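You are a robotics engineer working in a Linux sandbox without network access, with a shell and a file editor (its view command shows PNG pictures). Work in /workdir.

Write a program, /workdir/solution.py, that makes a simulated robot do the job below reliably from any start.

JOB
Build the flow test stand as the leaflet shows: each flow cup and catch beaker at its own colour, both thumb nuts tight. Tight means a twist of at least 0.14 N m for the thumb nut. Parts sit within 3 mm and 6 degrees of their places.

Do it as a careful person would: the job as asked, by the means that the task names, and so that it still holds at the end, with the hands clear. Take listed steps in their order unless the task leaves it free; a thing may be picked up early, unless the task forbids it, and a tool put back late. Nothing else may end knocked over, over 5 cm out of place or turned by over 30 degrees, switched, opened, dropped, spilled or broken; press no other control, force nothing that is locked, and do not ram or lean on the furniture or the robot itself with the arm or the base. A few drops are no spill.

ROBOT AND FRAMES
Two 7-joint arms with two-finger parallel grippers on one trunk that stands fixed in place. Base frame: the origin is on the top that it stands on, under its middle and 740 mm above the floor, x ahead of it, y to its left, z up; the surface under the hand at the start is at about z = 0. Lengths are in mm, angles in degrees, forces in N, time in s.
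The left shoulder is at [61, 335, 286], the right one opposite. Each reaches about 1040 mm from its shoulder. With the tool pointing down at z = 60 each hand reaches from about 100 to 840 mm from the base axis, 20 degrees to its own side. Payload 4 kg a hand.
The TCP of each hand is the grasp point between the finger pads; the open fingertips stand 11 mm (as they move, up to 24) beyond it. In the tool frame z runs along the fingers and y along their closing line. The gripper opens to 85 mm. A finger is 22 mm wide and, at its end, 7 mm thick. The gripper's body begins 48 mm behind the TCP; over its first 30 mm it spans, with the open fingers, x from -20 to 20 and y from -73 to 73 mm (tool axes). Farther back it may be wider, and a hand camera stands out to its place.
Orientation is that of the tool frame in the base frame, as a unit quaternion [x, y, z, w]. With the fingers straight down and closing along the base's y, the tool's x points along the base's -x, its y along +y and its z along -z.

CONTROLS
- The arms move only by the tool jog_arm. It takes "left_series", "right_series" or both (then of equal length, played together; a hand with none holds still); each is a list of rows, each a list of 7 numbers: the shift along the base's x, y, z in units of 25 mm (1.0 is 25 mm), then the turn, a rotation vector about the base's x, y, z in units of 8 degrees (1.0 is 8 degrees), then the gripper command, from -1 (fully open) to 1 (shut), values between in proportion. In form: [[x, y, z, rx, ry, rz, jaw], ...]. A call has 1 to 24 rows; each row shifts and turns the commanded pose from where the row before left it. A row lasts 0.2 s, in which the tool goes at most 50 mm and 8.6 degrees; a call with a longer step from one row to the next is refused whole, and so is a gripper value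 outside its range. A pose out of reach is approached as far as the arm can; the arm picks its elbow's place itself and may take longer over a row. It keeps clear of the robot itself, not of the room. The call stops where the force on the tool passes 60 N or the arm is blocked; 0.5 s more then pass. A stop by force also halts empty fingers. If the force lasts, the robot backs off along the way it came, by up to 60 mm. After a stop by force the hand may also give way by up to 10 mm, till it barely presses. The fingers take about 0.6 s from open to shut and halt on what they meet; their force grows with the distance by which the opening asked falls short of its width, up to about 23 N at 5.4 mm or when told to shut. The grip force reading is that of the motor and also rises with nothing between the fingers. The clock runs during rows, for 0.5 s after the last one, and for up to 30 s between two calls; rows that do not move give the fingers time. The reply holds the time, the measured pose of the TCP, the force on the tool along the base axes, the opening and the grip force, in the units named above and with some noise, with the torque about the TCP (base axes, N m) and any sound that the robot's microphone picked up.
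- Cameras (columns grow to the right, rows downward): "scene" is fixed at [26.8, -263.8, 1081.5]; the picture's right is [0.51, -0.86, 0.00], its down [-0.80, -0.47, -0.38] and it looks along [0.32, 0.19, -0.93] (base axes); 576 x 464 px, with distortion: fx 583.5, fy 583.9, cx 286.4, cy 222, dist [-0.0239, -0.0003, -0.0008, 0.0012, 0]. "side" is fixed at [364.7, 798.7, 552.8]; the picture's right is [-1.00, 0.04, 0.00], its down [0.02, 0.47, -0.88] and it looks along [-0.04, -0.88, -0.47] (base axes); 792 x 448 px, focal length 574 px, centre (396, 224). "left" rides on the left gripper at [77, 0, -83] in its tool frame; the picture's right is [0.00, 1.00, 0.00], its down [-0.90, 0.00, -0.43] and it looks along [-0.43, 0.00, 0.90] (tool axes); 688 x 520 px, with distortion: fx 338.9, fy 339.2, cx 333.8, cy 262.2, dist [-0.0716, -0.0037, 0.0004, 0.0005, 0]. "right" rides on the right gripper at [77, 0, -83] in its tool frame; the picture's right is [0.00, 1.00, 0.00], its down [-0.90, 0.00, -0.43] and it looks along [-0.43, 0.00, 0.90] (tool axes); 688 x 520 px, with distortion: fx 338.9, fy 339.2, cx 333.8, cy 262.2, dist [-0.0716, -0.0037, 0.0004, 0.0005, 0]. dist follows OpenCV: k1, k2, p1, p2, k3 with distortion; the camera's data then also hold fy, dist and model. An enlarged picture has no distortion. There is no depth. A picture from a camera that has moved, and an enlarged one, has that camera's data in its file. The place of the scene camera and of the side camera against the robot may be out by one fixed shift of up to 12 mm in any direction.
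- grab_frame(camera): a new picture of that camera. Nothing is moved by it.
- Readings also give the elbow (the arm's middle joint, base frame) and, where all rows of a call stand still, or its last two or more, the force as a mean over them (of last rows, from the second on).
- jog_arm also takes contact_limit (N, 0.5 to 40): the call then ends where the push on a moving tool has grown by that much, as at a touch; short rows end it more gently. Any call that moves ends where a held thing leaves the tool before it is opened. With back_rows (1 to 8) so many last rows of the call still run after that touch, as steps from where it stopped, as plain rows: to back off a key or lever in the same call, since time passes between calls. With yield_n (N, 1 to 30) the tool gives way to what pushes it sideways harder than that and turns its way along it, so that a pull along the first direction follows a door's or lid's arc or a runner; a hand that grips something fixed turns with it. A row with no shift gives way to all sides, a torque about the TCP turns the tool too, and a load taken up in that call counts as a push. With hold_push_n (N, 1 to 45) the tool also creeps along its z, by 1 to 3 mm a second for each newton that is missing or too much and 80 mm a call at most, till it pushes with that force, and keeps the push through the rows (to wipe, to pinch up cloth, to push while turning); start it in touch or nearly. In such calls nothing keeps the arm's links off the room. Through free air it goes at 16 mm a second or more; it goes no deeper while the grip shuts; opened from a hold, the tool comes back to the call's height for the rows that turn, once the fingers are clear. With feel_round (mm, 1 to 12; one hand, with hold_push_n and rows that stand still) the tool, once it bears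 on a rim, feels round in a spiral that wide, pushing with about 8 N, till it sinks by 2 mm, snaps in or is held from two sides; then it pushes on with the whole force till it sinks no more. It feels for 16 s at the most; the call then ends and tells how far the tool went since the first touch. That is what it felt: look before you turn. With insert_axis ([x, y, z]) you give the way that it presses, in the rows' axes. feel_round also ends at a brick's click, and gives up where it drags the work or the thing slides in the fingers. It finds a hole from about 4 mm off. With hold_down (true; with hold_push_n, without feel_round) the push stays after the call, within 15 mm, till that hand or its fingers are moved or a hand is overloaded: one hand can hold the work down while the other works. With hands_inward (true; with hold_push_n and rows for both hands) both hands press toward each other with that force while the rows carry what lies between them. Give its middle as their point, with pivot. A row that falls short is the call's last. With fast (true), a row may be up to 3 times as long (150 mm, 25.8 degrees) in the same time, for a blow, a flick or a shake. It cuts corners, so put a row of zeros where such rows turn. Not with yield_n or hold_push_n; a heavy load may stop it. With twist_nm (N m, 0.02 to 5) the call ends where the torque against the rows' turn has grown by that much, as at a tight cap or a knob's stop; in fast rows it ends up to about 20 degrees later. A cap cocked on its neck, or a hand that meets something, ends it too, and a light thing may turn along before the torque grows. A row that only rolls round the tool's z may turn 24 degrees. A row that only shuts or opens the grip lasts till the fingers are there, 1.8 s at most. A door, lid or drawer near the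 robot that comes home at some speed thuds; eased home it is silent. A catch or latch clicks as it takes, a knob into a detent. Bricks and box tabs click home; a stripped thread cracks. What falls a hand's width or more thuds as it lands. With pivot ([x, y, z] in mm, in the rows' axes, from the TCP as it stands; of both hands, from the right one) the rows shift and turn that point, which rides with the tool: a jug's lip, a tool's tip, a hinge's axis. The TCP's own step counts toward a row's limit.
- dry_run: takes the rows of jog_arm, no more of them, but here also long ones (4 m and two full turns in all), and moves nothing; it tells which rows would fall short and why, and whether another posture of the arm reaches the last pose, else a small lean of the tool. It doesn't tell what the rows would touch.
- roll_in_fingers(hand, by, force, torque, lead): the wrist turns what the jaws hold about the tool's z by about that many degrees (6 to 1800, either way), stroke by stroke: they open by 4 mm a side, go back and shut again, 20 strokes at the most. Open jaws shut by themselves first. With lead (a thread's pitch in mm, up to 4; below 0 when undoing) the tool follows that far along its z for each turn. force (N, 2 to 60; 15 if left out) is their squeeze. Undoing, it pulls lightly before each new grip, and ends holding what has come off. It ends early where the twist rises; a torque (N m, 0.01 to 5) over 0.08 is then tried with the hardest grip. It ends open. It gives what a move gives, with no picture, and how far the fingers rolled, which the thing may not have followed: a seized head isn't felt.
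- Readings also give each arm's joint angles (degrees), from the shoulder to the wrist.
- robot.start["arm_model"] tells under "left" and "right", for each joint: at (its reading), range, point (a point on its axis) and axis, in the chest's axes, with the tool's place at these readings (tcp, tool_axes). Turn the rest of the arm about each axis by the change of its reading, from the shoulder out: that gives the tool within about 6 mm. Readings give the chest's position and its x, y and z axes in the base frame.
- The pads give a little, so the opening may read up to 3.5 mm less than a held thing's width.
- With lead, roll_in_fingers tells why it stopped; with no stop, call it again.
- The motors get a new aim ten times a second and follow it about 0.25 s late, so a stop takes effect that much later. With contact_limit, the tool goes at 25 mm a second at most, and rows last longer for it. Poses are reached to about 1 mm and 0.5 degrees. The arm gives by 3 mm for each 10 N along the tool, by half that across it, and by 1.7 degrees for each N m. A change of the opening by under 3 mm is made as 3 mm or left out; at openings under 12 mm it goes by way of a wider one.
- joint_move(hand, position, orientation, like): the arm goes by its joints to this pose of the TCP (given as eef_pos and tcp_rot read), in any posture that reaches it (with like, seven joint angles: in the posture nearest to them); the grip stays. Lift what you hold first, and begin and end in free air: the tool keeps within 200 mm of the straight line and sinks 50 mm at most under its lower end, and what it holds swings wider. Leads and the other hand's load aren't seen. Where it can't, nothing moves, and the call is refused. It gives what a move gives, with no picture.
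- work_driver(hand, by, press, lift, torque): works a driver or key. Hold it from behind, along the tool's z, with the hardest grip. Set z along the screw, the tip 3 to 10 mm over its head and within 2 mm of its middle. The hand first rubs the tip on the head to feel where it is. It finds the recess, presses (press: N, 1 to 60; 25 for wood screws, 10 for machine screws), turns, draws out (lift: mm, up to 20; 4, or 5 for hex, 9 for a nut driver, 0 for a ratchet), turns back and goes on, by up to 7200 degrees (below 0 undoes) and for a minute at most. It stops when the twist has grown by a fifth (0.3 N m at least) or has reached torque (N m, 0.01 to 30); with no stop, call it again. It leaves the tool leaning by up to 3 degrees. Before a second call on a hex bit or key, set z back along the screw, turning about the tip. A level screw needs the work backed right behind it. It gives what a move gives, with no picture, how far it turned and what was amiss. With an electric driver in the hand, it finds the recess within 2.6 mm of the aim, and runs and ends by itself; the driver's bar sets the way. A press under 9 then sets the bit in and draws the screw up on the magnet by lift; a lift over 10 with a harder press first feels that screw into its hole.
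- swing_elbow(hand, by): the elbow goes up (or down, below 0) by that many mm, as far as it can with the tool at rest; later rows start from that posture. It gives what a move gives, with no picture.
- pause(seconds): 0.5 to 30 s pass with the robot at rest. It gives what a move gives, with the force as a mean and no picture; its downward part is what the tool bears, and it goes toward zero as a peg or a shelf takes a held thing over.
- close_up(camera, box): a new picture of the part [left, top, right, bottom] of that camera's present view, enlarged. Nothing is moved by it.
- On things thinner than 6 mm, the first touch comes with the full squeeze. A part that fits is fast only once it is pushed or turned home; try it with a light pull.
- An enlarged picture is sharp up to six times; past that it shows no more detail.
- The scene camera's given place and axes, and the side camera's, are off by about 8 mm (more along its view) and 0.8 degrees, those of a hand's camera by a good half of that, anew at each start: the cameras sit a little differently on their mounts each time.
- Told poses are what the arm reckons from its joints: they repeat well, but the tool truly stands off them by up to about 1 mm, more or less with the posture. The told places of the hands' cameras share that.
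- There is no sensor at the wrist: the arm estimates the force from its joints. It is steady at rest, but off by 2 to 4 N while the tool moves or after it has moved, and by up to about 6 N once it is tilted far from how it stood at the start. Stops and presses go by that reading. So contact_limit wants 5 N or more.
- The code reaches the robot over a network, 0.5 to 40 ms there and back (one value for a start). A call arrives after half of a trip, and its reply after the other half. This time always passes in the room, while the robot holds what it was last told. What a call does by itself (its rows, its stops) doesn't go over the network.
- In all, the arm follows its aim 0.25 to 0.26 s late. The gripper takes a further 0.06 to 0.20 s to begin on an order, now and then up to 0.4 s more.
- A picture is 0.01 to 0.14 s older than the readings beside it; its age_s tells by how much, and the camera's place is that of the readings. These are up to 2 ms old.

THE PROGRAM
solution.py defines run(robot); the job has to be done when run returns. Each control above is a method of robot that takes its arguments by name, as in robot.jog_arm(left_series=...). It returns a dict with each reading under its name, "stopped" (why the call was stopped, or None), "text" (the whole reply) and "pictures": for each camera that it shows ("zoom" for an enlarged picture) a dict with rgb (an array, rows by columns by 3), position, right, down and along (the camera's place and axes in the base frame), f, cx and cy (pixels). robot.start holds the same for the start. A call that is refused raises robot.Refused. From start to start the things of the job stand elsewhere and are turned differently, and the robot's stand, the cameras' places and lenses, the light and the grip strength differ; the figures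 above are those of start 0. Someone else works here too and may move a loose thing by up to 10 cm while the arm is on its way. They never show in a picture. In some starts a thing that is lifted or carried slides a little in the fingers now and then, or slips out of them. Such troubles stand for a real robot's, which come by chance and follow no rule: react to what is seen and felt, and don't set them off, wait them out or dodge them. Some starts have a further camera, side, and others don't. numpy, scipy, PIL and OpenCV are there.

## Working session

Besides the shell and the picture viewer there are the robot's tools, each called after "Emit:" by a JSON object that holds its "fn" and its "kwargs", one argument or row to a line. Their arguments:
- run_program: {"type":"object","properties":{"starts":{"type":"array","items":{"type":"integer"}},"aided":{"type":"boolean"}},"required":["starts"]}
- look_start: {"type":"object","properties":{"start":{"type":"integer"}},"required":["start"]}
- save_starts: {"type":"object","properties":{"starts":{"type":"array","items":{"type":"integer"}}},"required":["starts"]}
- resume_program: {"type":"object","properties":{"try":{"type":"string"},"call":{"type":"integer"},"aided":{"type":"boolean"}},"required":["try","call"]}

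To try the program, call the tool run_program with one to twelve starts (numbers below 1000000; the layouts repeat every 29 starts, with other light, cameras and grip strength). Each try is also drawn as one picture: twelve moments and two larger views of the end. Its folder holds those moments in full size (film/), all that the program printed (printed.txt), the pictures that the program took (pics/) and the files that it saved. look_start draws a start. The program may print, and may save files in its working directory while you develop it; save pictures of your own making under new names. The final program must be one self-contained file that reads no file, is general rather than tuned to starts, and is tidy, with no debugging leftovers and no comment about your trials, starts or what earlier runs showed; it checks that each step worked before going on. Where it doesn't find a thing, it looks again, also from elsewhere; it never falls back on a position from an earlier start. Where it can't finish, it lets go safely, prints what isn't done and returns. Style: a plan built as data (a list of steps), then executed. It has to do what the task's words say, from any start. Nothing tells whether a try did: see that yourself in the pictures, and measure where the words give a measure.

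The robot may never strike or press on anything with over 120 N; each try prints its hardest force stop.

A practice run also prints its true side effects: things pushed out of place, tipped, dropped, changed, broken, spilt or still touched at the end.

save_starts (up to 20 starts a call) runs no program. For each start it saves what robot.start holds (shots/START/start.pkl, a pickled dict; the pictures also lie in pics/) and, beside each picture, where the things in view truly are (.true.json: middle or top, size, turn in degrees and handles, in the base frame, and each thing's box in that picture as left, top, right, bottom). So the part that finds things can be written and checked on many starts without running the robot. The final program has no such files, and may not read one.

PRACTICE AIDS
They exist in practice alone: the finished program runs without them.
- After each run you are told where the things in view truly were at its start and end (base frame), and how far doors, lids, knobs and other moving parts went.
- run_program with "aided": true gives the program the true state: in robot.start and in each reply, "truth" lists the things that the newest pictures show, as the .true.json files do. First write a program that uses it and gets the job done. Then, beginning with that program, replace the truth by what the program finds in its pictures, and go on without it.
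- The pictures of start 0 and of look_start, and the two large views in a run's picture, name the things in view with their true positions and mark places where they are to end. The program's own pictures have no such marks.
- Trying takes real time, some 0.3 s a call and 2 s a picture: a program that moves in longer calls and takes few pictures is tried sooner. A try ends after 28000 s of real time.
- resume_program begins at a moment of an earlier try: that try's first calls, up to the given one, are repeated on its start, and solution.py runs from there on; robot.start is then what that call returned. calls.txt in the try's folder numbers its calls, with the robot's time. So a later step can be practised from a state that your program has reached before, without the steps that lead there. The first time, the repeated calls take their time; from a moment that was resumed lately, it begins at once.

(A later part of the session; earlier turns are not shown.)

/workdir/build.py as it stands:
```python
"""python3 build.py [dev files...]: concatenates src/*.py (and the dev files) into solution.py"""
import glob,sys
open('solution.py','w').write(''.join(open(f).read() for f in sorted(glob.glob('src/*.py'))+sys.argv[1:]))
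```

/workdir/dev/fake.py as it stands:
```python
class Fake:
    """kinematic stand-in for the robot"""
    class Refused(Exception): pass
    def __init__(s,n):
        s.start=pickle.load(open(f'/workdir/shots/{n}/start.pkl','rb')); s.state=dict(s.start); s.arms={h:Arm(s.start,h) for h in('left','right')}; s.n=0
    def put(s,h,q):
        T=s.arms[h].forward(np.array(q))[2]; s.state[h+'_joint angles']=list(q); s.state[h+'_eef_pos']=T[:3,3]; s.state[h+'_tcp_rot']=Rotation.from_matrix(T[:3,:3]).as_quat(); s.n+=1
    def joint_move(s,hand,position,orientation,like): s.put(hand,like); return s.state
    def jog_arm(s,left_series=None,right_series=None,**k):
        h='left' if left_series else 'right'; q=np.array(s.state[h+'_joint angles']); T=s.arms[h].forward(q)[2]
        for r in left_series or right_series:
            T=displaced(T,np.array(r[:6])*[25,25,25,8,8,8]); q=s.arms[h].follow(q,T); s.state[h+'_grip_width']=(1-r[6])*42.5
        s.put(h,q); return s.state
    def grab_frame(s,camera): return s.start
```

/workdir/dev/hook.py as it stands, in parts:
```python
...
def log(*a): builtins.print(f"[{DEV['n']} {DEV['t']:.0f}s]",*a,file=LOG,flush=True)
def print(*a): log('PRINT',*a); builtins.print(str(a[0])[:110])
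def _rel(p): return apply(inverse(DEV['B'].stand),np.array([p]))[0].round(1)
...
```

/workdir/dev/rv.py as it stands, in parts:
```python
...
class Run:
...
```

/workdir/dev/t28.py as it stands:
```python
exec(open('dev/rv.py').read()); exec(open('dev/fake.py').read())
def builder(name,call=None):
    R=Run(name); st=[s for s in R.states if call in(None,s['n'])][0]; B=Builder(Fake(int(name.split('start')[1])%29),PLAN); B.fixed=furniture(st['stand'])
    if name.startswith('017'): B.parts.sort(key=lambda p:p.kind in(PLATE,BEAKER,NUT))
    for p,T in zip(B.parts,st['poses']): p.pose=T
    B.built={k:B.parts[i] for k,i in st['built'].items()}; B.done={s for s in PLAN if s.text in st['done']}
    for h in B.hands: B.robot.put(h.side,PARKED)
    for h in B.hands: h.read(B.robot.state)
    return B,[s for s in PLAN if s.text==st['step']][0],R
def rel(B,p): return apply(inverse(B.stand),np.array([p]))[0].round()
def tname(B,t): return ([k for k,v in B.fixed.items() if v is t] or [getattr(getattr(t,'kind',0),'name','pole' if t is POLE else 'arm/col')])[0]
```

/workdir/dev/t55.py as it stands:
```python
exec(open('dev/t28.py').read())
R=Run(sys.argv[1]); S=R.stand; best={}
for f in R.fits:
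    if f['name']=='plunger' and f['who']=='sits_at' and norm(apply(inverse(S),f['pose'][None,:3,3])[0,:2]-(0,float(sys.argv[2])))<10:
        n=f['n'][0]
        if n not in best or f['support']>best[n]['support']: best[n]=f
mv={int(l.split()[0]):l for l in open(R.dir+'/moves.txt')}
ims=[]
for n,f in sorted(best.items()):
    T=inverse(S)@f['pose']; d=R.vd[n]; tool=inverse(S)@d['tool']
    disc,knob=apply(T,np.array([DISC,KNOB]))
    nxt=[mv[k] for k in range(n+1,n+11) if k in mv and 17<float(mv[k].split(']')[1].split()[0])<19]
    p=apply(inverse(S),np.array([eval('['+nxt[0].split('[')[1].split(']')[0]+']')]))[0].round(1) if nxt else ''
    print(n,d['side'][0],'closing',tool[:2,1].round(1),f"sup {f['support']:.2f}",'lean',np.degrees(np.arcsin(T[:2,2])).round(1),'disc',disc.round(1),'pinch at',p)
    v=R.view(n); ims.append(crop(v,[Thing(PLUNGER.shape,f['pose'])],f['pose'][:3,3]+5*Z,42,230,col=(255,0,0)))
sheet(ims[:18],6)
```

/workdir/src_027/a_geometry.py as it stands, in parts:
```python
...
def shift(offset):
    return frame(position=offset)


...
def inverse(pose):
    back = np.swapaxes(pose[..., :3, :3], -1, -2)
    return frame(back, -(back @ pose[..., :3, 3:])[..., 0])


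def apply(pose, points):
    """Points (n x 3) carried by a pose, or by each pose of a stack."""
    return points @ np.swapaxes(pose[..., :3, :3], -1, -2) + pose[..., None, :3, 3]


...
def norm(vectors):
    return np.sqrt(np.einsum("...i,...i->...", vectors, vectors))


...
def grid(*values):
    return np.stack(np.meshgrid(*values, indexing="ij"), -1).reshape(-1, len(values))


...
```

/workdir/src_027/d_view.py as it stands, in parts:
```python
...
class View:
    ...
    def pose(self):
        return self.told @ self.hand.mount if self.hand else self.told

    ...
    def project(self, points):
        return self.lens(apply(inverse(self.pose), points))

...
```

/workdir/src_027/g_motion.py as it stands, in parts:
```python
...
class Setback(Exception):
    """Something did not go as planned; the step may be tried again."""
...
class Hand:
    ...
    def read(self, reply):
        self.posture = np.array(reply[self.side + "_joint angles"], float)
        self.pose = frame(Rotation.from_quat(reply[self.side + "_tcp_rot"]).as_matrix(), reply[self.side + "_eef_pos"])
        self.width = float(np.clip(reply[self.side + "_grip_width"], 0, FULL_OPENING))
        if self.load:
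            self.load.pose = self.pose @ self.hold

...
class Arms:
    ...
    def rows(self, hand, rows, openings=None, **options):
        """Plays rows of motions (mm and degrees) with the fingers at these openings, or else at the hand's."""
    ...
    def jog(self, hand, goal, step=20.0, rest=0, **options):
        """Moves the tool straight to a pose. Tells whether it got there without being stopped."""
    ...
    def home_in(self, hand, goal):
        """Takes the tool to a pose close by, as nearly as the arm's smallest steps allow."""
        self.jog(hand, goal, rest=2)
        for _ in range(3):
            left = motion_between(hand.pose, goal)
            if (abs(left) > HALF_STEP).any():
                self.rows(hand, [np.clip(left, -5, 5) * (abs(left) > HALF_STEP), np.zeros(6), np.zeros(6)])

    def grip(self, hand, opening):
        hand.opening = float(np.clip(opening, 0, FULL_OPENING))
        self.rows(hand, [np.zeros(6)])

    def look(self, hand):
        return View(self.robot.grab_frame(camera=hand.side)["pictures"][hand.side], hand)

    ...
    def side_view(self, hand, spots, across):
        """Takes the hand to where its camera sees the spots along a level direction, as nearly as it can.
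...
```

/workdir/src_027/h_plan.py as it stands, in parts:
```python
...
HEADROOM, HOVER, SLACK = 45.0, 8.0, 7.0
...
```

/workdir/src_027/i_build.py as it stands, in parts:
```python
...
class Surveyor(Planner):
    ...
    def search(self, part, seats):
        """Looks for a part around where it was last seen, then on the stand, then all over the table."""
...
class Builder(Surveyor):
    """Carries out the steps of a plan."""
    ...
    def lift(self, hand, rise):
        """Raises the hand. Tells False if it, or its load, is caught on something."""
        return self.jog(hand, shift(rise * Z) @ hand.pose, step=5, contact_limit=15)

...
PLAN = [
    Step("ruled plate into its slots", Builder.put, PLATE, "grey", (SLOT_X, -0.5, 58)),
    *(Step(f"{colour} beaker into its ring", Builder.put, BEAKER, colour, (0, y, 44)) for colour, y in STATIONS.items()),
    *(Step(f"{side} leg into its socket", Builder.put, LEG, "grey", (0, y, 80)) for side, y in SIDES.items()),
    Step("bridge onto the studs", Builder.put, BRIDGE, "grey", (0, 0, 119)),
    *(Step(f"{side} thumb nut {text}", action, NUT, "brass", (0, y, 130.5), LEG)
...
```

View /workdir/m0.png

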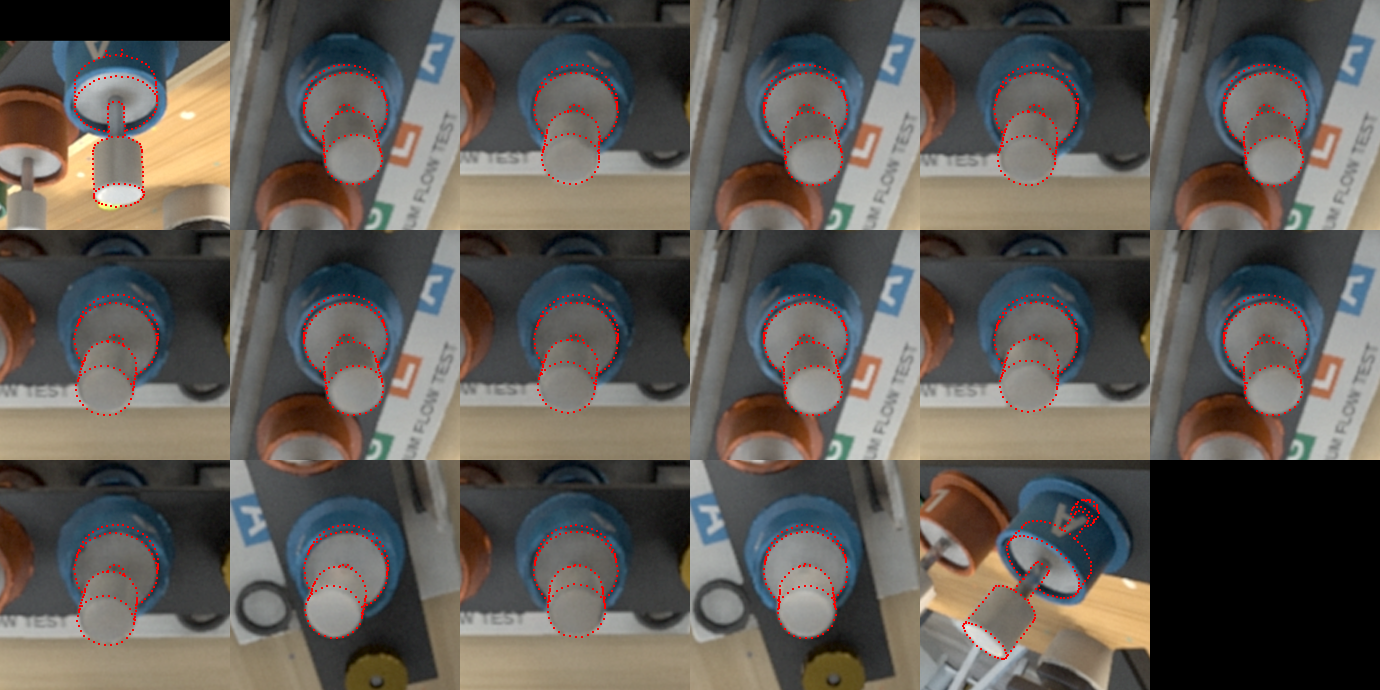

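```bash
cd /workdir && python3 - <<'EOF'
exec(open('dev/t28.py').read())
R=Run('027_start167'); S=R.stand
for l in open(R.dir+'/moves.txt'):
    n=int(l.split()[0])
    if 669<=n<=704 or 857<=n<=881:
        p=apply(inverse(S),np.array([eval('['+l.split('[')[1].split(']')[0]+']')]))[0].round(1)
        print(n,l.split()[1],l.split()[2],p,l.split(']')[1].split()[0])
print(S[:3,3], Rotation.from_matrix(S[:3,:3]).as_rotvec(degrees=True))
EOF
sed -n 493,524p runs/027_start167/log.txt | cut -c1-150
```

```text
670 1596.2 joint_move [  0.3 -87.3 259.7] 56.1
671 1597.2 jog_arm [  0.3 -87.3 259.7] 60.1
672 1598.1 jog_arm [  0.3 -87.3 259.6] 60.1
674 1599.8 jog_arm [ -0.8 -85.2 212. ] 60.1
675 1600.9 jog_arm [  0.2 -85.5 211.8] 60.1
676 1603.0 jog_arm [  0.4 -85.  171.5] 60.1
677 1604.1 jog_arm [ -0.  -86.1 172.3] 60.1
678 1606.6 jog_arm [ -0.2 -85.9 192.6] 19.5
679 1607.5 jog_arm [ -0.2 -85.9 192.5] 17.5
680 1608.2 jog_arm [  0.7 -86.2 195.9] 17.5
681 1609.7 jog_arm [  0.2 -86.  192.5] 17.5
682 1610.8 jog_arm [  0.2 -86.  192.4] 26.4
683 1612.3 jog_arm [ -0.2 -86.  237.3] 26.4
684 1613.7 jog_arm [ -0.2 -85.9 237.3] 56.4
685 1618.2 joint_move [ -0.3 -86.5 259.1] 56.4
686 1619.4 jog_arm [ -0.3 -86.5 259.1] 60.4
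687 1620.3 jog_arm [ -0.3 -86.5 259.1] 60.4
689 1622.0 jog_arm [ -0.5 -86.9 212.1] 60.4
690 1624.1 jog_arm [ -1.2 -86.2 171.5] 60.4
691 1625.2 jog_arm [ -0.4 -86.6 172.8] 60.4
692 1626.3 jog_arm [ -0.2 -86.6 172.8] 60.4
693 1627.4 jog_arm [ -0.3 -86.6 172.8] 60.4
694 1629.9 jog_arm [ -1.  -86.7 193.3] 19.5
695 1631.0 jog_arm [ -1.  -86.8 193.3] 17.5
696 1631.7 jog_arm [ -0.8 -86.6 196.4] 17.5
697 1633.2 jog_arm [ -0.8 -86.6 193.1] 17.5
698 1634.1 jog_arm [ -0.8 -86.6 193. ] 26.4
699 1635.6 jog_arm [ -1.  -86.4 238.9] 26.4
700 1637.1 jog_arm [ -1.  -86.4 238.9] 56.4
701 1641.6 joint_move [ -0.1 -86.9 258.7] 56.4
702 1642.8 jog_arm [ -0.  -86.9 258.7] 60.4
703 1643.7 jog_arm [ -0.1 -86.9 258.7] 60.4
857 1876.4 jog_arm [ -0.5 -87.2 237.3] 56.4
858 1880.9 joint_move [ -0.1 -86.6 259.1] 56.4
859 1882.1 jog_arm [ -0.1 -86.6 259. ] 60.4
860 1883.0 jog_arm [ -0.1 -86.6 259. ] 60.4
862 1886.4 jog_arm [  1.4 -87.1 212. ] 60.4
863 1887.5 jog_arm [  1.3 -87.  212.1] 60.4
864 1889.6 jog_arm [  1.7 -87.2 172.3] 60.4
865 1890.7 jog_arm [  1.6 -87.3 172.4] 60.4
866 1891.8 jog_arm [  1.7 -87.2 172.4] 60.4
867 1894.4 jog_arm [  1.  -87.2 192.3] 20.1
868 1895.3 jog_arm [  0.9 -87.1 192.3] 17.5
869 1896.0 jog_arm [  0.8 -87.  195.4] 17.5
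870 1897.5 jog_arm [  0.7 -87.  192.1] 17.5
871 1898.6 jog_arm [  0.7 -87.  192.1] 26.4
872 1900.1 jog_arm [  0.8 -87.  237.6] 26.4
873 1901.6 jog_arm [  0.8 -87.  237.5] 56.4
874 1906.1 joint_move [ -0.  -87.  258.9] 56.4
875 1907.3 jog_arm [ -0.  -87.  258.8] 60.4
876 1908.2 jog_arm [ -0.  -87.  258.8] 60.4
878 1913.0 joint_move [ -0.2 -86.6 258.6] 60.4
879 1913.7 jog_arm [ -0.2 -86.6 258.6] 60.4
880 1914.6 jog_arm [ -0.2 -86.6 258.6] 60.4
[348.4  -89.81   0.  ] [0.   0.   0.07]
[631 1513s] ==== STEP plunger into the blue cup rss 248 cpu 148
[646 1540s] found 4v 4s gr plun [122, 106, 25] t98
[646 1540s] plan 1.3s right direct cost 5.9 at [121.8 106.   24.7] tilt 98 slant 38/60 w 18 open 40.0 way 1 to [  13.  -100.   183.6]
[650 1558s]     confirm plunger 1v sup 0.70 n 219 [ 0.   0.9 -0.   0.   0.  -0.1]
[650 1558s]     confirm plunger 1v sup 0.62 n 219 [-0.3  0.9 -0.   0.   0.  -0. ]
[650 1558s]     confirm plunger 1v sup 0.61 n 219 [-0.3  1.  -0.   0.   0.  -0. ]
[650 1558s]     confirm plunger 1v sup 0.47 n 198 [-0.   0.1 -0.   0.  -0.   0.1]
[650 1558s]     confirm plunger 1v sup 0.32 n 219 [ 0. -0. -0. -0. -0.  0.]
[654 1568s] reached True 17.2
[658 1576s]     drift base 1v sup 0.47 n 101 [-0.26 -0.01  0.01  0.   -0.    0.02]
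[658 1576s]     firm plunger 1v sup 0.57 n 193 [-0.1 -0.5 -0.   0.  -0.  -0. ]
[658 1576s]     slid plunger 1v sup 0.68 n 193 [-1.8 -0.4  2.3  0.1  0.3 -0.1]
[658 1576s]     refit cup 1v sup 0.74 n 162 [ 0.1 -0.   0.   0.   0.   0. ]
[658 1576s]   gauge misfit 88.3 [-2.7  3.1 87.5  1.9  1.8 -0. ]
[661 1579s]     drift base 1v sup 0.66 n 140 [-0.58 -0.07  0.01  0.   -0.    0.03]
[661 1579s]     firm plunger 1v sup 0.70 n 192 [ 0.  -0.1  0.   0.  -0.  -0. ]
[661 1579s]     slid plunger 1v sup 0.69 n 192 [-0.1 -0.1  0.2  0.   0.1 -0. ]
[661 1579s]     refit cup 1v sup 0.83 n 282 [0.4 0.  0.2 0.  0.  0. ]
[661 1579s]   gauge misfit 49.6 [ 0.3 -0.3 49.5 -0.2 -0.2 -0. ]
[664 1587s] lowered -1.3 off [0.22 0.79]
[665 1587s]     drift base 1v sup 0.66 n 337 [-0.44  0.01 -0.09  0.   -0.    0.03]
[665 1587s]     firm plunger 1v sup 0.87 n 51 [-0.   0.1 -0.   0.   0.  -0. ]
[665 1587s]     slid plunger 1v sup 0.85 n 50 [-1.1  0.2  1.3  0.   1.1 -0. ]
[665 1587s]     refit cup 1v sup 0.81 n 273 [ 0.3  0.2  0.3 -0.  -0.  -0. ]
[665 1587s]   gauge misfit 1.4 [ 0.1  0.4 -1.3 -0.1 -0.  -0. ]
[669 1592s]     drift base 1v sup 0.56 n 146 [-0.39 -0.07 -0.01 -0.   -0.    0.02]
[669 1592s]     sits_at plunger 1v sup 0.76 n 116 [-0.8  1.2 -0.2 -0.5 -2.  -0. ]
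[669 1592s] ==== STEP plunger upright in the blue cup rss 248 cpu 156
[673 1598s]     drift base 1v sup 0.65 n 508 [ 0.48 -0.13 -0.17  0.   -0.   -0.03]
[673 1598s]     sits_at plunger 1v sup 0.85 n 110 [-0.  -0.3  0.3 -2.8 -4.   0. ]
[673 1598s]     sits_at plunger 1v sup 0.85 n 110 [-0.  -0.3  0.3 -2.8 -4.   0. ]
[681 1610s] jog_arm STOP stopped in row 4 (right hand): the force on the tool changed by as much as was asked; the commanded pose now l [-0.5, -0.5, 0
```

```bash
cd /workdir && grep -c PINCHED runs/027_start1*/log.txt; cat > dev/x_pinch.py <<'EOF'
DEV['p']=0
def _pinch(self,hand,tool,width):
    other=self.other(hand); c=apply(self.stand,np.array([[0,-87,146.]]))[0]
    spots=c+grid((-25,25),(-25,25),(-30,35))
    ok=self.side_view(other,spots,hand.pose[:3,0])
    def snap(tag):
        self.rows(hand,[np.zeros(6)]*3)
        v=self.look(other); u=v.project(c[None])[0]; r=55*v.focal[0]/norm(c-v.eye)
        z=self.robot.close_up(camera=other.side,box=[int(max(u[0]-r,0)),int(max(u[1]-r,0)),int(min(u[0]+r,687)),int(min(u[1]+r,519))])['pictures']['zoom']
        cv2.imwrite(f"z{DEV['p']}_{tag}.png",z['rgb'][...,::-1]); log('SNAP',DEV['p'],tag,_rel(hand.pose[:3,3]),hand.width)
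    self.home_in(hand, shift(40 * Z) @ tool)
    self.jog(hand, tool, step=5, contact_limit=7)
    self.home_in(hand, tool); snap('0open')
    openings = np.arange(hand.opening - 4, width - 2, -4).tolist()
    self.rows(hand, [(0, 0, 2, 0, 0, 0)] * len(openings), openings)
    self.grip(hand, 0); snap('1shut')
    self.lift(hand, 3); snap('2lift')
    self.jog(hand, shift(-6 * Z) @ hand.pose, step=2, contact_limit=7); snap('3down')
    self.grip(hand, hand.width + 2 + SLACK); snap('4free')
    self.jog(hand, shift(HEADROOM * Z) @ hand.pose, step=10)
    DEV['p']+=1
    if DEV['p']==3: self.done=set(PLAN); raise Setback('enough')
Builder.pinch=_pinch
EOF
echo "027_start167 669" > dev/resume.txt; python3 build.py dev/hook.py dev/x_pinch.py; sed -n 668,671p runs/027_start167/calls.txt | cut -c1-150
```

```text
runs/027_start167/log.txt:13
runs/027_start168/log.txt:1
runs/027_start169/log.txt:4
runs/027_start170/log.txt:3
runs/027_start171/log.txt:10
runs/027_start172/log.txt:9
runs/027_start173/log.txt:8
668 1591.8 s jog_arm
669 1591.8 s grab_frame
670 1596.2 s joint_move
671 1597.2 s jog_arm
```

```bash
cd /workdir && diff <(sed -n '/def straighten/,/def tighten/p' src_024/i_build.py) <(sed -n '/def straighten/,/def tighten/p' src/i_build.py); for r in 171 172 173; do for y in 87 29 -29 -87; do echo "# $r $y"; python3 dev/t55.py 027_start$r $y | cut -c1-120; done; done
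```

```text
2,5c2,5
<         """Looks at a plunger from two sides. Where it leans, a pinch on its knob stands it upright."""
<         plunger, upright = self.built[step.place], 0
<         for closing in [*self.stand[:3, :2].T] * 3:
<             hand, station = self.hover_over(plunger, 15, closing)
---
>         """Looks at a plunger from two sides. Where it leans or is hard to make out, a pinch on its knob stands it up."""
>         plunger, upright, unseen = self.built[step.place], 0, 0
>         for closing in [*self.stand[:3, :2].T] * 4:
>             hand, station = self.hover_over(plunger, 35, 35, closing)
7c7,9
<             if not self.sits_at(plunger, views, drift):
---
>             seen = self.sits_at(plunger, views, drift)
>             unseen += not seen
>             if unseen > 2:
9,10c11,14
<             lean = 90 - angle_between(self.locate(plunger, views, drift).pose[:3, 2], hand.pose[:3, 1] * [1, 1, 0])
<             upright += 1 if abs(lean) < MOST_LEAN else -upright
---
>             pose = self.locate(plunger, views, drift).pose if seen else drift @ plunger.pose
>             (disc, knob), across = apply(pose, np.array([DISC, KNOB])), unit(hand.pose[:3, 1] * [1, 1, 0])
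>             lean = abs(90 - angle_between(knob - disc, across)) if seen else np.inf
>             upright += 1 if lean < MOST_LEAN else -upright
14,18c18,20
<                 self.home_in(hand, shift(20 * Z) @ drift @ station.tool)
<                 self.jog(hand, drift @ station.tool, step=5, contact_limit=7)
<                 self.grip(hand, 0)
<                 self.let_go(hand, HEADROOM)
<         if abs(lean) > 2 * MOST_LEAN:
---
>                 aim = knob + across * (across @ (disc - knob))
>                 self.pinch(hand, shift((aim - plunger.position) * [1, 1, 0]) @ station.tool, plunger.kind.bands[0].width)
>         if lean > 2 * MOST_LEAN:
19a22,34
> 
>     def pinch(self, hand, tool, width):
>         """Shuts the fingers on a part and sets it down again. They rise as they close, so that it is free to swing."""
>         self.home_in(hand, shift(40 * Z) @ tool)
>         if not self.jog(hand, tool, step=5, contact_limit=7):
>             raise Setback("the fingers met something on their way in")
>         self.home_in(hand, tool)
>         openings = np.arange(hand.opening - 4, width - 2, -4).tolist()
>         self.rows(hand, [(0, 0, 2, 0, 0, 0)] * len(openings), openings)
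>         self.grip(hand, 0)
>         self.lift(hand, 3)
>         self.jog(hand, shift(-6 * Z) @ hand.pose, step=2, contact_limit=7)
>         self.let_go(hand, HEADROOM)
# 171 87
571 r closing [-0.7 -0.7] sup 0.95 lean [-0.7  0.6] disc [  1.5  87.  142. ] pinch at 
576 r closing [ 1.  -0.3] sup 0.91 lean [0.6 0.4] disc [  0.7  87.4 142.3] pinch at 
580 r closing [-0.  1.] sup 0.92 lean [0.2 0.1] disc [  0.2  87.7 142.4] pinch at 
996 r closing [-0.6 -0.8] sup 0.83 lean [-0.9  0.9] disc [  1.4  87.3 142.5] pinch at 
# 171 29
656 l closing [-0.9  0.5] sup 0.93 lean [0.1 0.8] disc [  0.7  28.5 142.6] pinch at 
660 l closing [-1.  0.] sup 0.92 lean [-0.   1.1] disc [  1.2  29.2 142.8] pinch at 
664 l closing [-0.  1.] sup 0.84 lean [0.  0.2] disc [  0.9  29.7 142.9] pinch at [129.5 340.9  39.8]
996 r closing [-0.6 -0.8] sup 0.81 lean [-1.1  0.7] disc [  1.5  29.5 142.3] pinch at 
# 171 -29
689 l closing [-0.5  0.9] sup 0.83 lean [2.1 0.9] disc [  0.2 -28.5 142.9] pinch at 
694 l closing [-1. -0.] sup 0.87 lean [4.4 3.4] disc [ -0.6 -29.4 143.3] pinch at [ -0.7 -27.5 192.3]
710 l closing [ 0. -1.] sup 0.86 lean [1.  3.8] disc [  0.1 -29.1 142.6] pinch at [  0.7 -28.7 192.6]
725 l closing [-1.  -0.3] sup 0.92 lean [3.1 2.8] disc [ -0.1 -29.5 142.5] pinch at [ -0.3 -28.5 192.8]
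740 l closing [ 0. -1.] sup 0.84 lean [1.5 2.9] disc [  0.1 -29.4 142.6] pinch at [  0.6 -29.  192. ]
755 l closing [-1.  -0.3] sup 0.91 lean [2.1 4.3] disc [  0.  -29.6 143. ] pinch at [ -0.9 -27.9 192.8]
771 l closing [ 0. -1.] sup 0.84 lean [0.4 4.7] disc [  0.  -28.6 142.9] pinch at [  0.4 -29.1 192.2]
787 l closing [-1.  -0.3] sup 0.92 lean [1.5 4.7] disc [ -0.2 -29.4 143.1] pinch at [ -0.7 -27.7 193.1]
802 l closing [ 0. -1.] sup 0.85 lean [0.4 4.9] disc [  0.1 -28.9 142.9] pinch at [ -0.4 -29.1 192.2]
996 r closing [-0.6 -0.8] sup 0.88 lean [0.1 1.9] disc [ -0.2 -30.2 142. ] pinch at 
# 171 -87
862 r closing [-0.9 -0.5] sup 0.96 lean [-0.5  0.4] disc [ -0.3 -85.6 142. ] pinch at 
867 r closing [ 1.  -0.3] sup 0.85 lean [-2.7  3.8] disc [  1.  -87.2 143.1] pinch at [  1.7 -85.3 192.7]
883 r closing [-0. -1.] sup 0.87 lean [-2.4  4.7] disc [  0.9 -87.9 142.3] pinch at [ -0.4 -88.1 192. ]
900 r closing [ 1.  -0.3] sup 0.95 lean [-1.5  0.5] disc [  1.1 -88.  143. ] pinch at 
904 r closing [-0. -1.] sup 0.76 lean [-1.3  0.7] disc [  0.8 -88.8 141.9] pinch at 
996 r closing [-0.6 -0.8] sup 0.93 lean [ 1.8 -1.3] disc [ -0.4 -88.1 142.7] pinch at 
# 172 87
476 r closing [-0.7 -0.7] sup 0.94 lean [0.1 0.7] disc [ -0.9  88.2 142.6] pinch at [  1.8  87.9 192.1]
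481 r closing [ 1.  -0.3] sup 0.84 lean [-2.9  3.3] disc [  1.3  86.7 142.8] pinch at [  1.8  87.9 192.1]
495 r closing [ 0. -1.] sup 0.85 lean [-2.5  3.7] disc [  1.2  87.  142.6] pinch at [  0.3  87.6 192.5]
513 r closing [-1.  -0.3] sup 0.92 lean [-1.8  4.4] disc [  1.   86.7 142.8] pinch at [ -0.   87.1 193. ]
517 r closing [ 0. -1.] sup 0.85 lean [-2.1  4.1] disc [  1.1  86.8 142.7] pinch at [ -0.   87.1 193. ]
531 r closing [-1.  -0.3] sup 0.91 lean [-1.7  4.5] disc [  0.7  86.4 142.5] pinch at 
535 r closing [-0. -1.] sup 0.87 lean [-2.3  3.9] disc [  0.9  86.6 142.5] pinch at [ -0.3  86.5 192.1]
552 r closing [-1.  -0.3] sup 0.88 lean [-2.2  2.8] disc [  0.6  86.1 142.7] pinch at 
556 r closing [-0. -1.] sup 0.89 lean [-2.8  2.6] disc [  0.7  86.2 142.3] pinch at [ -0.6  86.5 192.9]
818 r closing [-0.4 -0.7] sup 0.87 lean [-0.4 -2.9] disc [  0.   88.3 143. ] pinch at 
# 172 29
593 r closing [-0.9 -0.5] sup 0.97 lean [-1.3  1.5] disc [ -1.2  30.  142.7] pinch at 
598 r closing [ 1.  -0.3] sup 0.93 lean [-2.8  4.6] disc [ -0.   28.1 142.7] pinch at [  0.7  29.6 192.3]
616 r closing [-0. -1.] sup 0.83 lean [-1.2  5.1] disc [  1.4  29.1 142.6] pinch at [  0.6  30.  192.7]
635 r closing [ 1.  -0.3] sup 0.92 lean [-2.3  2.1] disc [  0.5  29.6 142.8] pinch at [  0.4  30.3 192.3]
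649 r closing [ 0. -1.] sup 0.84 lean [-1.   3.4] disc [  1.1  29.5 142.7] pinch at [  1.2  29.9 192.7]
665 r closing [ 1.  -0.3] sup 0.90 lean [-0.9  0.9] disc [  1.2  28.6 143. ] pinch at 
669 r closing [ 0. -1.] sup 0.86 lean [-0.8  1.7] disc [  0.7  28.5 142.4] pinch at [-147.1  299.4   34.5]
818 r closing [-0.4 -0.7] sup 0.80 lean [-1.3  1.6] disc [  0.8  28.9 141.8] pinch at 
# 172 -29
693 r closing [0.7 0.7] sup 0.91 lean [0.1 0. ] disc [  1.  -30.1 141.4] pinch at 
698 r closing [1.  0.3] sup 0.91 lean [-0.2 -0.3] disc [  1.4 -29.5 143. ] pinch at 
702 r closing [-0.  1.] sup 0.89 lean [0.2 0.3] disc [  1.  -29.9 142.9] pinch at [-91.3 375.3  35. ]
818 r closing [-0.4 -0.7] sup 0.95 lean [ 1.5 -2.9] disc [ -0.4 -27.1 142.5] pinch at 
# 172 -87
730 r closing [-0.5 -0.9] sup 0.90 lean [ 0.9 -1.1] disc [  0.4 -86.7 141.6] pinch at 
734 r closing [ 1.  -0.3] sup 0.92 lean [-0.8 -0.2] disc [  2.2 -87.7 142.7] pinch at 
738 r closing [ 0. -1.] sup 0.78 lean [-0.1 -0.2] disc [  1.8 -87.7 141.4] pinch at 
818 r closing [-0.4 -0.7] sup 0.94 lean [ 1.8 -2.3] disc [ -0.1 -85.5 142.5] pinch at 
# 173 87
485 r closing [ 0.7 -0.7] sup 0.86 lean [-0.4 -0.1] disc [  1.4  88.5 142.2] pinch at 
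489 r closing [ 1.  -0.3] sup 0.87 lean [0.1 0.4] disc [  1.2  88.6 142.8] pinch at 
493 r closing [-0. -1.] sup 0.86 lean [-0.3  0.4] disc [  1.2  89.  142.3] pinch at [-68.6 273.1  39.6]
736 r closing [-0.4 -0.7] sup 0.81 lean [-0.4  0.6] disc [  2.3  87.3 142.1] pinch at 
874 r closing [-0.4 -0.7] sup 0.77 lean [-0.6  1.7] disc [  1.7  86.8 142.3] pinch at 
# 173 29
518 r closing [-0.9 -0.5] sup 0.97 lean [-0.1  0.8] disc [ -0.3  30.9 142.4] pinch at 
523 r closing [ 1.  -0.3] sup 0.79 lean [-2.5  3.6] disc [  1.1  28.8 142.9] pinch at [  1.1  30.5 192.3]
539 r closing [ 0. -1.] sup 0.82 lean [-1.6  4.5] disc [  1.5  29.  143.1] pinch at [  0.3  29.1 192.8]
553 r closing [ 1.  -0.3] sup 0.89 lean [-3.1  2.4] disc [  0.6  28.7 143. ] pinch at [  0.8  30.1 192.6]
569 r closing [ 0. -1.] sup 0.79 lean [-2.   2.5] disc [  0.7  28.8 143.5] pinch at [ -0.7  28.4 192.3]
584 r closing [ 1.  -0.3] sup 0.91 lean [-3.8  1.2] disc [ -0.   28.6 143.3] pinch at [ -0.4  28.6 192.1]
601 r closing [ 0. -1.] sup 0.81 lean [-3.   2.7] disc [  0.4  28.9 143.3] pinch at [ -1.1  29.5 192.5]
615 r closing [ 1.  -0.3] sup 0.87 lean [-3.7  1.9] disc [ -0.3  28.6 143.2] pinch at [ -0.8  28.5 191.4]
629 r closing [-0. -1.] sup 0.82 lean [-2.9  3.3] disc [  0.4  29.  143.1] pinch at [ -1.5  28.8 192.5]
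736 r closing [-0.4 -0.7] sup 0.80 lean [-3.5  1.8] disc [ -0.1  27.5 142.1] pinch at 
874 r closing [-0.4 -0.7] sup 0.86 lean [-1.8 -2. ] disc [ -1.   29.5 142.8] pinch at 
# 173 -29
704 r closing [0.7 0.7] sup 0.91 lean [ 0.3 -0.3] disc [  0.8 -29.3 142.1] pinch at 
709 r closing [1.  0.3] sup 0.90 lean [ 0.2 -0.4] disc [  0.3 -28.1 143.6] pinch at 
713 r closing [0. 1.] sup 0.90 lean [-0.3 -0.3] disc [  0.6 -28.5 142.9] pinch at 
736 r closing [-0.4 -0.7] sup 0.86 lean [-0.5  0.6] disc [  0.3 -29.1 142.1] pinch at 
874 r closing [-0.4 -0.7] sup 0.89 lean [-0.6  0.8] disc [  0.4 -29.3 142. ] pinch at 
# 173 -87
802 l closing [ 0.9 -0.5] sup 0.90 lean [ 0.4 -1.2] disc [  0.4 -86.3 141.9] pinch at 
806 l closing [ 1.  -0.3] sup 0.88 lean [ 1.1 -0.6] disc [ -0.5 -86.6 142.2] pinch at 
810 l closing [ 0. -1.] sup 0.85 lean [ 0.7 -0.2] disc [ -0.5 -86.9 141.9] pinch at 
874 r closing [-0.4 -0.7] sup 0.91 lean [-0.3  1. ] disc [  0.5 -87.6 142.3] pinch at 
```

```bash
cd /workdir && cat > dev/t56.py <<'EOF'
exec(open('dev/t28.py').read())
import glob,re
for d in sorted(sum((glob.glob(f'runs/{p}_start*') for p in sys.argv[1:]),[])):
    R=Run(d.split('/')[1]); S=R.stand; L=open(d+'/log.txt').read().split('\n')
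    steps=[(int(l[1:].split()[0]),l) for l in L if '==== STEP' in l]
    for i,(n,l) in enumerate(steps):
        if 'upright' in l and 'into' in steps[i-1][1]:
            n0=steps[i-1][0]; n1=steps[i+1][0]
            seg=[x for x in L if x.startswith('[') and x[1:].split()[0].isdigit() and n0<=int(x[1:].split()[0])<=n]
            plan=[x for x in seg if ' plan ' in x and 'direct' in x]; low=[x for x in seg if 'lowered' in x]; mis=[x for x in seg if 'gauge misfit' in x]
            best={}
            for f in R.fits:
                if f['name']=='plunger' and f['who']=='sits_at' and n<f['n'][0]<=n1: best.setdefault(f['n'][0],f)
            ks=sorted(best); le=lambda k:np.degrees(np.arcsin((inverse(S)@best[k]['pose'])[:2,2])).round(1)
            p=re.search(r'(right|left).*tilt (\d+) slant (\S+) w (\S+)',plan[-1]).groups() if plan else ''
            print(d[5:8],d.split('start')[1],*p,'low',low[-1].split('lowered')[1].split()[0] if low else '','| first',le(ks[0]),'last',le(ks[-1]),len(ks))
EOF
python3 dev/t56.py 022 024 027 2>&1 | cut -c1-110
```

```text
022 76 left 99 41/60 18 low 0.4 | first [-0.2 -0.6] last [ 0.2 -0.2] 2
022 76 left 99 54/45 18 low 1.2 | first [0.2 1. ] last [0.4 0.3] 2
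022 76 right 97 7/90 18 low 0.4 | first [-0.3  0.8] last [-0.3  0.3] 2
022 76 right 98 23/75 18 low 0.3 | first [-0.2  1.1] last [-1.2  0.9] 2
022 77 right 0 15/15 18 low 0.4 | first [ 0.1 -0.2] last [0.1 0.2] 2
022 77 left 99 54/45 18 low -0.8 | first [-0.1  0.3] last [0.1 0.4] 2
022 77 right 64 27/60 18 low 0.8 | first [-0.2 -0.6] last [-0.3  0.3] 2
022 77 left 100 40/60 18 low 0.2 | first [0.1 0.9] last [-0.7  0.8] 2
022 78 right 0 0/0 18 low 0.3 | first [0.5 0.7] last [0.3 0.6] 2
022 78 left 102 72/30 18 low 0.0 | first [ 0.1 -0.2] last [-1.   0.5] 2
022 78 right 97 7/90 18 low 1.3 | first [-0.   0.4] last [-0.7  0.8] 2
022 79 left 98 41/60 18 low 0.5 | first [-0.1 -0.8] last [-0.1 -0.2] 2
022 79 left 99 39/60 18 low -0.3 | first [0.1 0.4] last [0.4 0.2] 2
022 79 left 100 40/60 18 low -1.1 | first [0.  1.4] last [0.2 0.7] 2
022 79 right 100 25/75 18 low -0.9 | first [-0.1  0. ] last [ 0.3 -0.2] 2
022 91 left 98 68/30 18 low 0.3 | first [-0.2  0.4] last [-0.6  0.4] 2
022 91 left 99 54/45 18 low -0.6 | first [0.4 0.9] last [0.6 0.3] 2
022 91 left 99 39/60 18 low -0.6 | first [-0.1  1.1] last [0.4 0.5] 2
022 91 right 99 24/75 18 low 0.0 | first [ 0.1 -0.6] last [ 0.5 -0.8] 2
022 98 right 0 0/0 18 low 0.3 | first [-0.   0.1] last [0.4 0.2] 2
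022 98 left 99 24/75 18 low -0.7 | first [0.1 0. ] last [0.2 0.2] 2
022 98 left 99 69/30 18 low -0.4 | first [-0.4  0.8] last [-1.6  1. ] 2
022 98 right 98 8/90 18 low 0.4 | first [-0.1  0.9] last [-0.9  0.9] 2
024 147 right 0 0/0 18 low 0.2 | first [-1.   0.2] last [-1.3  0.1] 2
024 147 left 99 39/60 18 low -0.7 | first [0.3 0.7] last [0.5 0.3] 2
024 147 right 98 8/90 18 low -1.3 | first [-0.4  0.2] last [-0.4  0.9] 2
024 147 right 99 39/60 18 low 0.4 | first [-3.8 -0.8] last [-3.3 -0.4] 6
024 153 right 0 0/0 18 low -1.7 | first [-0.2 -0.1] last [1.  0.6] 2
024 153 left 99 39/60 18 low -1.0 | first [ 0.2 -0.2] last [-0.8  0.2] 2
024 153 left 99 24/75 18 low -0.8 | first [0.4 0.4] last [-0.5  0.5] 2
024 153 right 99 24/75 18 low 1.4 | first [0.7 2.8] last [-0.5  1. ] 5
024 155 right 0 0/0 18 low -0.3 | first [ 0.2 -0. ] last [-0.2  1.1] 2
024 155 right 0 0/0 18 low 0.7 | first [0.4 1.7] last [-1.1  1.5] 2
024 155 right 99 24/75 18 low 0.3 | first [-0.2  0.2] last [-0.1  0.2] 2
024 155 right 99 39/60 18 low 1.0 | first [-0.5  0.4] last [-0.2  0.2] 2
024 157 left 0 0/0 18 low 0.2 | first [0.3 0.3] last [0.2 0.4] 2
024 157 right 98 8/90 18 low -0.6 | first [ 0.  -0.2] last [0.3 0.4] 2
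024 157 right 100 40/60 18 low -1.3 | first [-0.5  0.8] last [-0.6  1. ] 2
024 157 left 101 56/45 18 low 0.2 | first [1. 2.] last [-1.6  1.4] 3
024 159 right 0 0/0 18 low 1.1 | first [-0.2 -0.1] last [ 0.3 -0.2] 2
024 159 right 0 15/15 18 low -0.7 | first [-0.1  0. ] last [-0.9  0.3] 2
024 159 right 99 39/60 18 low 0.1 | first [ 0.1 -0.3] last [-0.1  0.3] 2
024 159 left 99 39/60 18 low -1.5 | first [0.1 0.3] last [0.7 0.3] 2
024 160 right 0 0/0 18 low -1.2 | first [-0.1 -0. ] last [0.  0.2] 2
024 160 left 113 68/45 18 low 0.7 | first [-0.   0.6] last [-0.6  1.3] 2
024 160 left 99 39/60 18 low -1.5 | first [-1.3  0.9] last [-0.8  0.5] 2
024 160 right 100 25/75 18 low -0.2 | first [-0.9  4.6] last [-2.2  3.5] 6
024 162 right 0 0/0 18 low -0.0 | first [0.2 0.7] last [-0.4  0.6] 2
024 162 right 0 0/0 18 low 1.4 | first [-0.1  0.7] last [-0.7  0.5] 2
024 162 left 100 25/75 18 low 1.1 | first [1.4 0.6] last [-1.8  1.3] 2
024 162 left 99 39/60 18 low -1.1 | first [-0.2  0.7] last [0.3 0.5] 2
027 167 right 0 0/0 18 low -1.8 | first [-0.8  0.4] last [-0.7 -0.4] 2
027 167 left 100 40/60 18 low -0.7 | first [0.1 0.4] last [-0.4  0.3] 2
027 167 right 101 26/75 18 low -0.3 | first [-1.2  0.4] last [-0.9  0.6] 2
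027 167 right 98 38/60 18 low -1.3 | first [-4.   2.8] last [-1.6  1.4] 8
027 168 right 0 0/0 18 low 0.2 | first [3.1 0.9] last [ 0.1 -0.1] 3
027 168 right 0 0/0 18 low 0.1 | first [-0.1 -0. ] last [-0.5 -0.5] 2
027 168 left 0 0/0 18 low 0.6 | first [0.5 1.2] last [0.6 1.2] 2
027 168 left 0 0/0 18 low -0.4 | first [0.3 0.8] last [1.  0.2] 2
027 169 right 0 0/0 18 low -0.1 | first [ 0.1 -0.3] last [-0.4  0.5] 2
027 169 left 113 68/45 18 low -0.5 | first [-0.4 -0. ] last [-0.2  0.3] 2
027 169 right 101 26/75 18 low -0.7 | first [-3.   3.3] last [-2.4  2. ] 6
027 169 right 97 37/60 18 low -1.2 | first [-0.5  0.3] last [0.4 0.3] 2
027 170 right 0 0/0 18 low 0.2 | first [-0.1  1.2] last [0.5 0.2] 2
027 170 right 100 25/75 18 low 0.4 | first [-2.6  3.1] last [-1.   2.4] 6
027 170 right 99 39/60 18 low -0.4 | first [0.1 0.3] last [-0.4  0.1] 2
027 170 right 97 52/45 18 low -0.5 | first [-1.5  0.6] last [-1.3  0.7] 2
027 171 right 83 23/60 18 low -0.1 | first [0.6 0.4] last [0.2 0.1] 2
027 171 left 99 39/60 18 low 0.6 | first [-0.   1.1] last [0.  0.2] 2
027 171 left 98 23/75 18 low -0.3 | first [4.4 3.4] last [0.4 4.9] 8
027 171 right 101 26/75 18 low -0.4 | first [-2.7  3.8] last [-1.3  0.7] 4
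027 172 right 98 23/75 18 low -0.3 | first [-2.9  3.3] last [-2.8  2.6] 8
027 172 right 99 24/75 18 low -0.5 | first [0.  1.7] last [-0.8  1.7] 6
027 172 right 99 28/75 18 low -0.7 | first [-0.2 -0.3] last [0.2 0.3] 2
027 172 right 99 54/45 18 low -1.7 | first [-0.8 -0.2] last [-0.1 -0.2] 2
027 173 right 0 0/0 18 low -1.2 | first [0.1 0.4] last [-0.3  0.4] 2
027 173 right 99 24/75 18 low -0.1 | first [-2.5  3.6] last [-2.9  3.3] 8
027 173 right 101 41/60 18 low -0.7 | first [ 0.2 -0.4] last [-0.3 -0.3] 2
027 173 left 99 54/45 18 low 0.4 | first [ 1.1 -0.6] last [ 0.7 -0.2] 2
```

```bash
cd /workdir && diff src_024/i_build.py src/i_build.py | head -230; diff src_024/g_motion.py src/g_motion.py; diff src_024/h_plan.py src/h_plan.py;  diff src_024/b_kit.py src/b_kit.py
```

```text
192,193c192,193
<     def refit(self, part, views, drift):
<         """Finds where a built-in part stands within the play of its seat."""
---
>     def locate(self, part, views, drift, doubt=(2, 2, 2, 3, 3, 3)):
>         """Fits a part that is taken to sit in its place. The pose found is in the reckoning of the views."""
196,200c196,209
<         doubt = (1, 1, 0.05, 0.005, 0.005, 0.3 if part.kind.is_long else 0.005)
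<         result = fit(Thing(part.shape, drift @ part.pose), views, others, doubt, (2, 1.3, 0.8, 0.6))
<         if result.support > 0.5 and result.edges > 15:
<             part.pose = inverse(drift) @ result.pose
<         elif result.support < 0.3 and result.edges > 60:
---
>         fits = (fit(Thing(part.shape, drift @ part.pose @ slump), views, others, doubt, (3, 2, 1.3, 0.8, 0.6))
>                 for slump in (frame(), *part.kind.slumps))
>         upright = next(fits)
>         return upright if upright.support > 0.65 else max([upright, *fits], key=merit)
> 
>     def sits_at(self, part, views, drift):
>         """Whether the views show the part at the pose that it is taken to have; None if they do not show that place."""
>         result = self.locate(part, views, drift)
>         return result.support > 0.45 and is_near(part.kind, result.pose, drift @ part.pose) if result.edges > 20 else None
> 
>     def refit(self, part, views, drift):
>         """How far a built-in part is off its place in the views, given how far the base is."""
>         result = self.locate(part, views, drift, (1, 1, 0.4, 0.005, 0.005, 0.3 if part.kind.is_long else 0.005))
>         if result.support < 0.3 and result.edges > 60:
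201a211
>         return result.pose @ inverse(part.pose) if result.support > 0.5 and result.edges > 15 else drift
212c222
< TWIST, PITCH, ON_STUD = 0.3, 1.0, 11.0
---
> TWIST, PITCH = 0.3, 1.0
244c254
<         """The built-in part that carries the step's part, if it is not the base."""
---
>         """The built-in part that carries the step's part."""
246c256
<         return min(hosts, key=lambda place: norm(np.subtract(place, step.place)), default=None)
---
>         return self.built[min(hosts, key=lambda place: norm(np.subtract(place, step.place)))]
249,253c259,260
<         """Where the step's part belongs, given how the part that carries it stands."""
<         host = self.host(step)
<         if host is None:
<             return self.stand @ shift(step.place)
<         return twin(step.host, self.built[host].pose, self.stand) @ shift(np.subtract(step.place, host))
---
>         """Where the step's part belongs."""
>         return self.stand @ shift(step.place)
276c283
<         A nut that is already on its stud may have caught the thread, so it is not pulled off again.
---
>         A nut on its stud or a plunger in its cup may be caught there, so it is left for the next step to finish.
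281c288,289
<                 if part.kind is NUT and misfit(part, self.home(step)) < ON_STUD:
---
>                 if part.kind in (NUT, PLUNGER) and is_near(part.kind, part.pose, self.home(step), part.kind.short):
>                     part.pose = self.home(step) @ shift(np.clip(part.position[2] - step.place[2], 0, part.kind.short) * Z)
303c311,313
<                 self.search(part, [self.seat(other) for other in self.left_to_do() if other.kind is part.kind])
---
>                 self.search(part, [self.seat(other) @ slump for other in self.left_to_do()
>                                    if (other.action, other.kind) == (Builder.put, part.kind)
>                                    for slump in (frame(), *part.kind.slumps)])
423c433
<             self.refit(self.built[self.host(step)], views, drift)
---
>             drift = self.refit(self.host(step), views, drift)
470,480d479
<     def locate(self, part, views, drift, doubt=(2, 2, 2, 3, 3, 3)):
<         """Fits a part that is taken to sit in its place. The pose found is in the reckoning of the views."""
<         others = [Thing(thing.shape, drift @ thing.pose) for thing in self.scenery([part])]
<         return fit(Thing(part.shape, drift @ part.pose), views, others, doubt, (3, 2, 1.3, 0.8, 0.6))
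< 
<     def sits_at(self, part, views, drift):
<         """Whether the views show the part at the pose that it is taken to have; None if they do not show that place."""
<         result, pose = self.locate(part, views, drift), drift @ part.pose
<         close = norm((result.pose - pose)[:3, 3]) < 3 and unlikeness(part.kind, result.pose, pose) < part.kind.play
<         return bool(result.support > 0.45 and close) if result.edges > 20 else None
< 
494c493
<     def hover_over(self, part, depth, closing=None):
---
>     def hover_over(self, part, depth, spare, closing=None):
498c497
<         stations, entries = self.places(part.kind, part.pose[None], grip, band.width + 10, self.scenery([part]))
---
>         stations, entries = self.places(part.kind, part.pose[None], grip, band.width + spare, self.scenery([part]))
511,514c510,513
<         """Looks at a plunger from two sides. Where it leans, a pinch on its knob stands it upright."""
<         plunger, upright = self.built[step.place], 0
<         for closing in [*self.stand[:3, :2].T] * 3:
<             hand, station = self.hover_over(plunger, 15, closing)
---
>         """Looks at a plunger from two sides. Where it leans or is hard to make out, a pinch on its knob stands it up."""
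>         plunger, upright, unseen = self.built[step.place], 0, 0
>         for closing in [*self.stand[:3, :2].T] * 4:
>             hand, station = self.hover_over(plunger, 35, 35, closing)
516c515,517
<             if not self.sits_at(plunger, views, drift):
---
>             seen = self.sits_at(plunger, views, drift)
>             unseen += not seen
>             if unseen > 2:
518,519c519,522
<             lean = 90 - angle_between(self.locate(plunger, views, drift).pose[:3, 2], hand.pose[:3, 1] * [1, 1, 0])
<             upright += 1 if abs(lean) < MOST_LEAN else -upright
---
>             pose = self.locate(plunger, views, drift).pose if seen else drift @ plunger.pose
>             (disc, knob), across = apply(pose, np.array([DISC, KNOB])), unit(hand.pose[:3, 1] * [1, 1, 0])
>             lean = abs(90 - angle_between(knob - disc, across)) if seen else np.inf
>             upright += 1 if lean < MOST_LEAN else -upright
523,527c526,528
<                 self.home_in(hand, shift(20 * Z) @ drift @ station.tool)
<                 self.jog(hand, drift @ station.tool, step=5, contact_limit=7)
<                 self.grip(hand, 0)
<                 self.let_go(hand, HEADROOM)
<         if abs(lean) > 2 * MOST_LEAN:
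---
>                 aim = knob + across * (across @ (disc - knob))
>                 self.pinch(hand, shift((aim - plunger.position) * [1, 1, 0]) @ station.tool, plunger.kind.bands[0].width)
>         if lean > 2 * MOST_LEAN:
529a531,543
>     def pinch(self, hand, tool, width):
>         """Shuts the fingers on a part and sets it down again. They rise as they close, so that it is free to swing."""
>         self.home_in(hand, shift(40 * Z) @ tool)
>         if not self.jog(hand, tool, step=5, contact_limit=7):
>             raise Setback("the fingers met something on their way in")
>         self.home_in(hand, tool)
>         openings = np.arange(hand.opening - 4, width - 2, -4).tolist()
>         self.rows(hand, [(0, 0, 2, 0, 0, 0)] * len(openings), openings)
>         self.grip(hand, 0)
>         self.lift(hand, 3)
>         self.jog(hand, shift(-6 * Z) @ hand.pose, step=2, contact_limit=7)
>         self.let_go(hand, HEADROOM)
> 
533c547
<         hand, station = self.hover_over(nut, 7.5)
---
>         hand, station = self.hover_over(nut, 7.5, 10)
564a579
>                     self.note_leaning([part for part, sits in verdicts.items() if sits], views, drift)
572a588,595
> 
>     def note_leaning(self, parts, views, drift):
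>         """Has those of the parts straightened once more that have toppled in their seats."""
>         for step in self.plan:
>             part = self.built.get(step.place)
>             if step.action is Builder.straighten and part in parts:
>                 if angle_between(self.locate(part, views, drift).pose[:3, 2], Z) > 2 * MOST_LEAN:
>                     self.done.discard(step)
212,215c212,215
<     def rows(self, hand, rows, **options):
<         """Plays rows of motions (mm and degrees) with the fingers at the hand's opening."""
<         jaw = float(np.clip(1 - 2 * hand.opening / FULL_OPENING, -1, 1))
<         series = [(np.asarray(row) / [25, 25, 25, 8, 8, 8]).tolist() + [jaw] for row in rows]
---
>     def rows(self, hand, rows, openings=None, **options):
>         """Plays rows of motions (mm and degrees) with the fingers at these openings, or else at the hand's."""
>         jaws = 1 - 2 * np.array(openings or [hand.opening] * len(rows)) / FULL_OPENING
>         series = np.column_stack([np.divide(rows, [25, 25, 25, 8, 8, 8]), jaws]).tolist()
74c74
<     play: by how much it may lean when it has been let go in its seat.
---
>     play: by how much it may lean in its seat; slumps: the ways in which it may have toppled there.
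86a87
>     slumps: tuple = ()
97a99
> DISC, KNOB = -3.25 * Z, 28 * Z
107c109,111
<                bands=[Band(19.5, 37, 18), Band(-7.5, 1, 31), Band(-34.5, -29, 10, cost=1.5)], entry=42, leeway=7.5, play=10,
---
>                bands=[Band(19.5, 37, 18), Band(-7.5, 1, 31), Band(-34.5, -29, 10, cost=1.5)], entry=42, leeway=7.5, play=35,
>                slumps=[shift(DISC - sag * Z) @ turn(Z, heading) @ turn(Y, lean) @ shift(-DISC)
>                        for lean, sag, step in ((9, 0.3, 45), (18, 1, 30), (26, 2, 20)) for heading in range(0, 360, step)],
```

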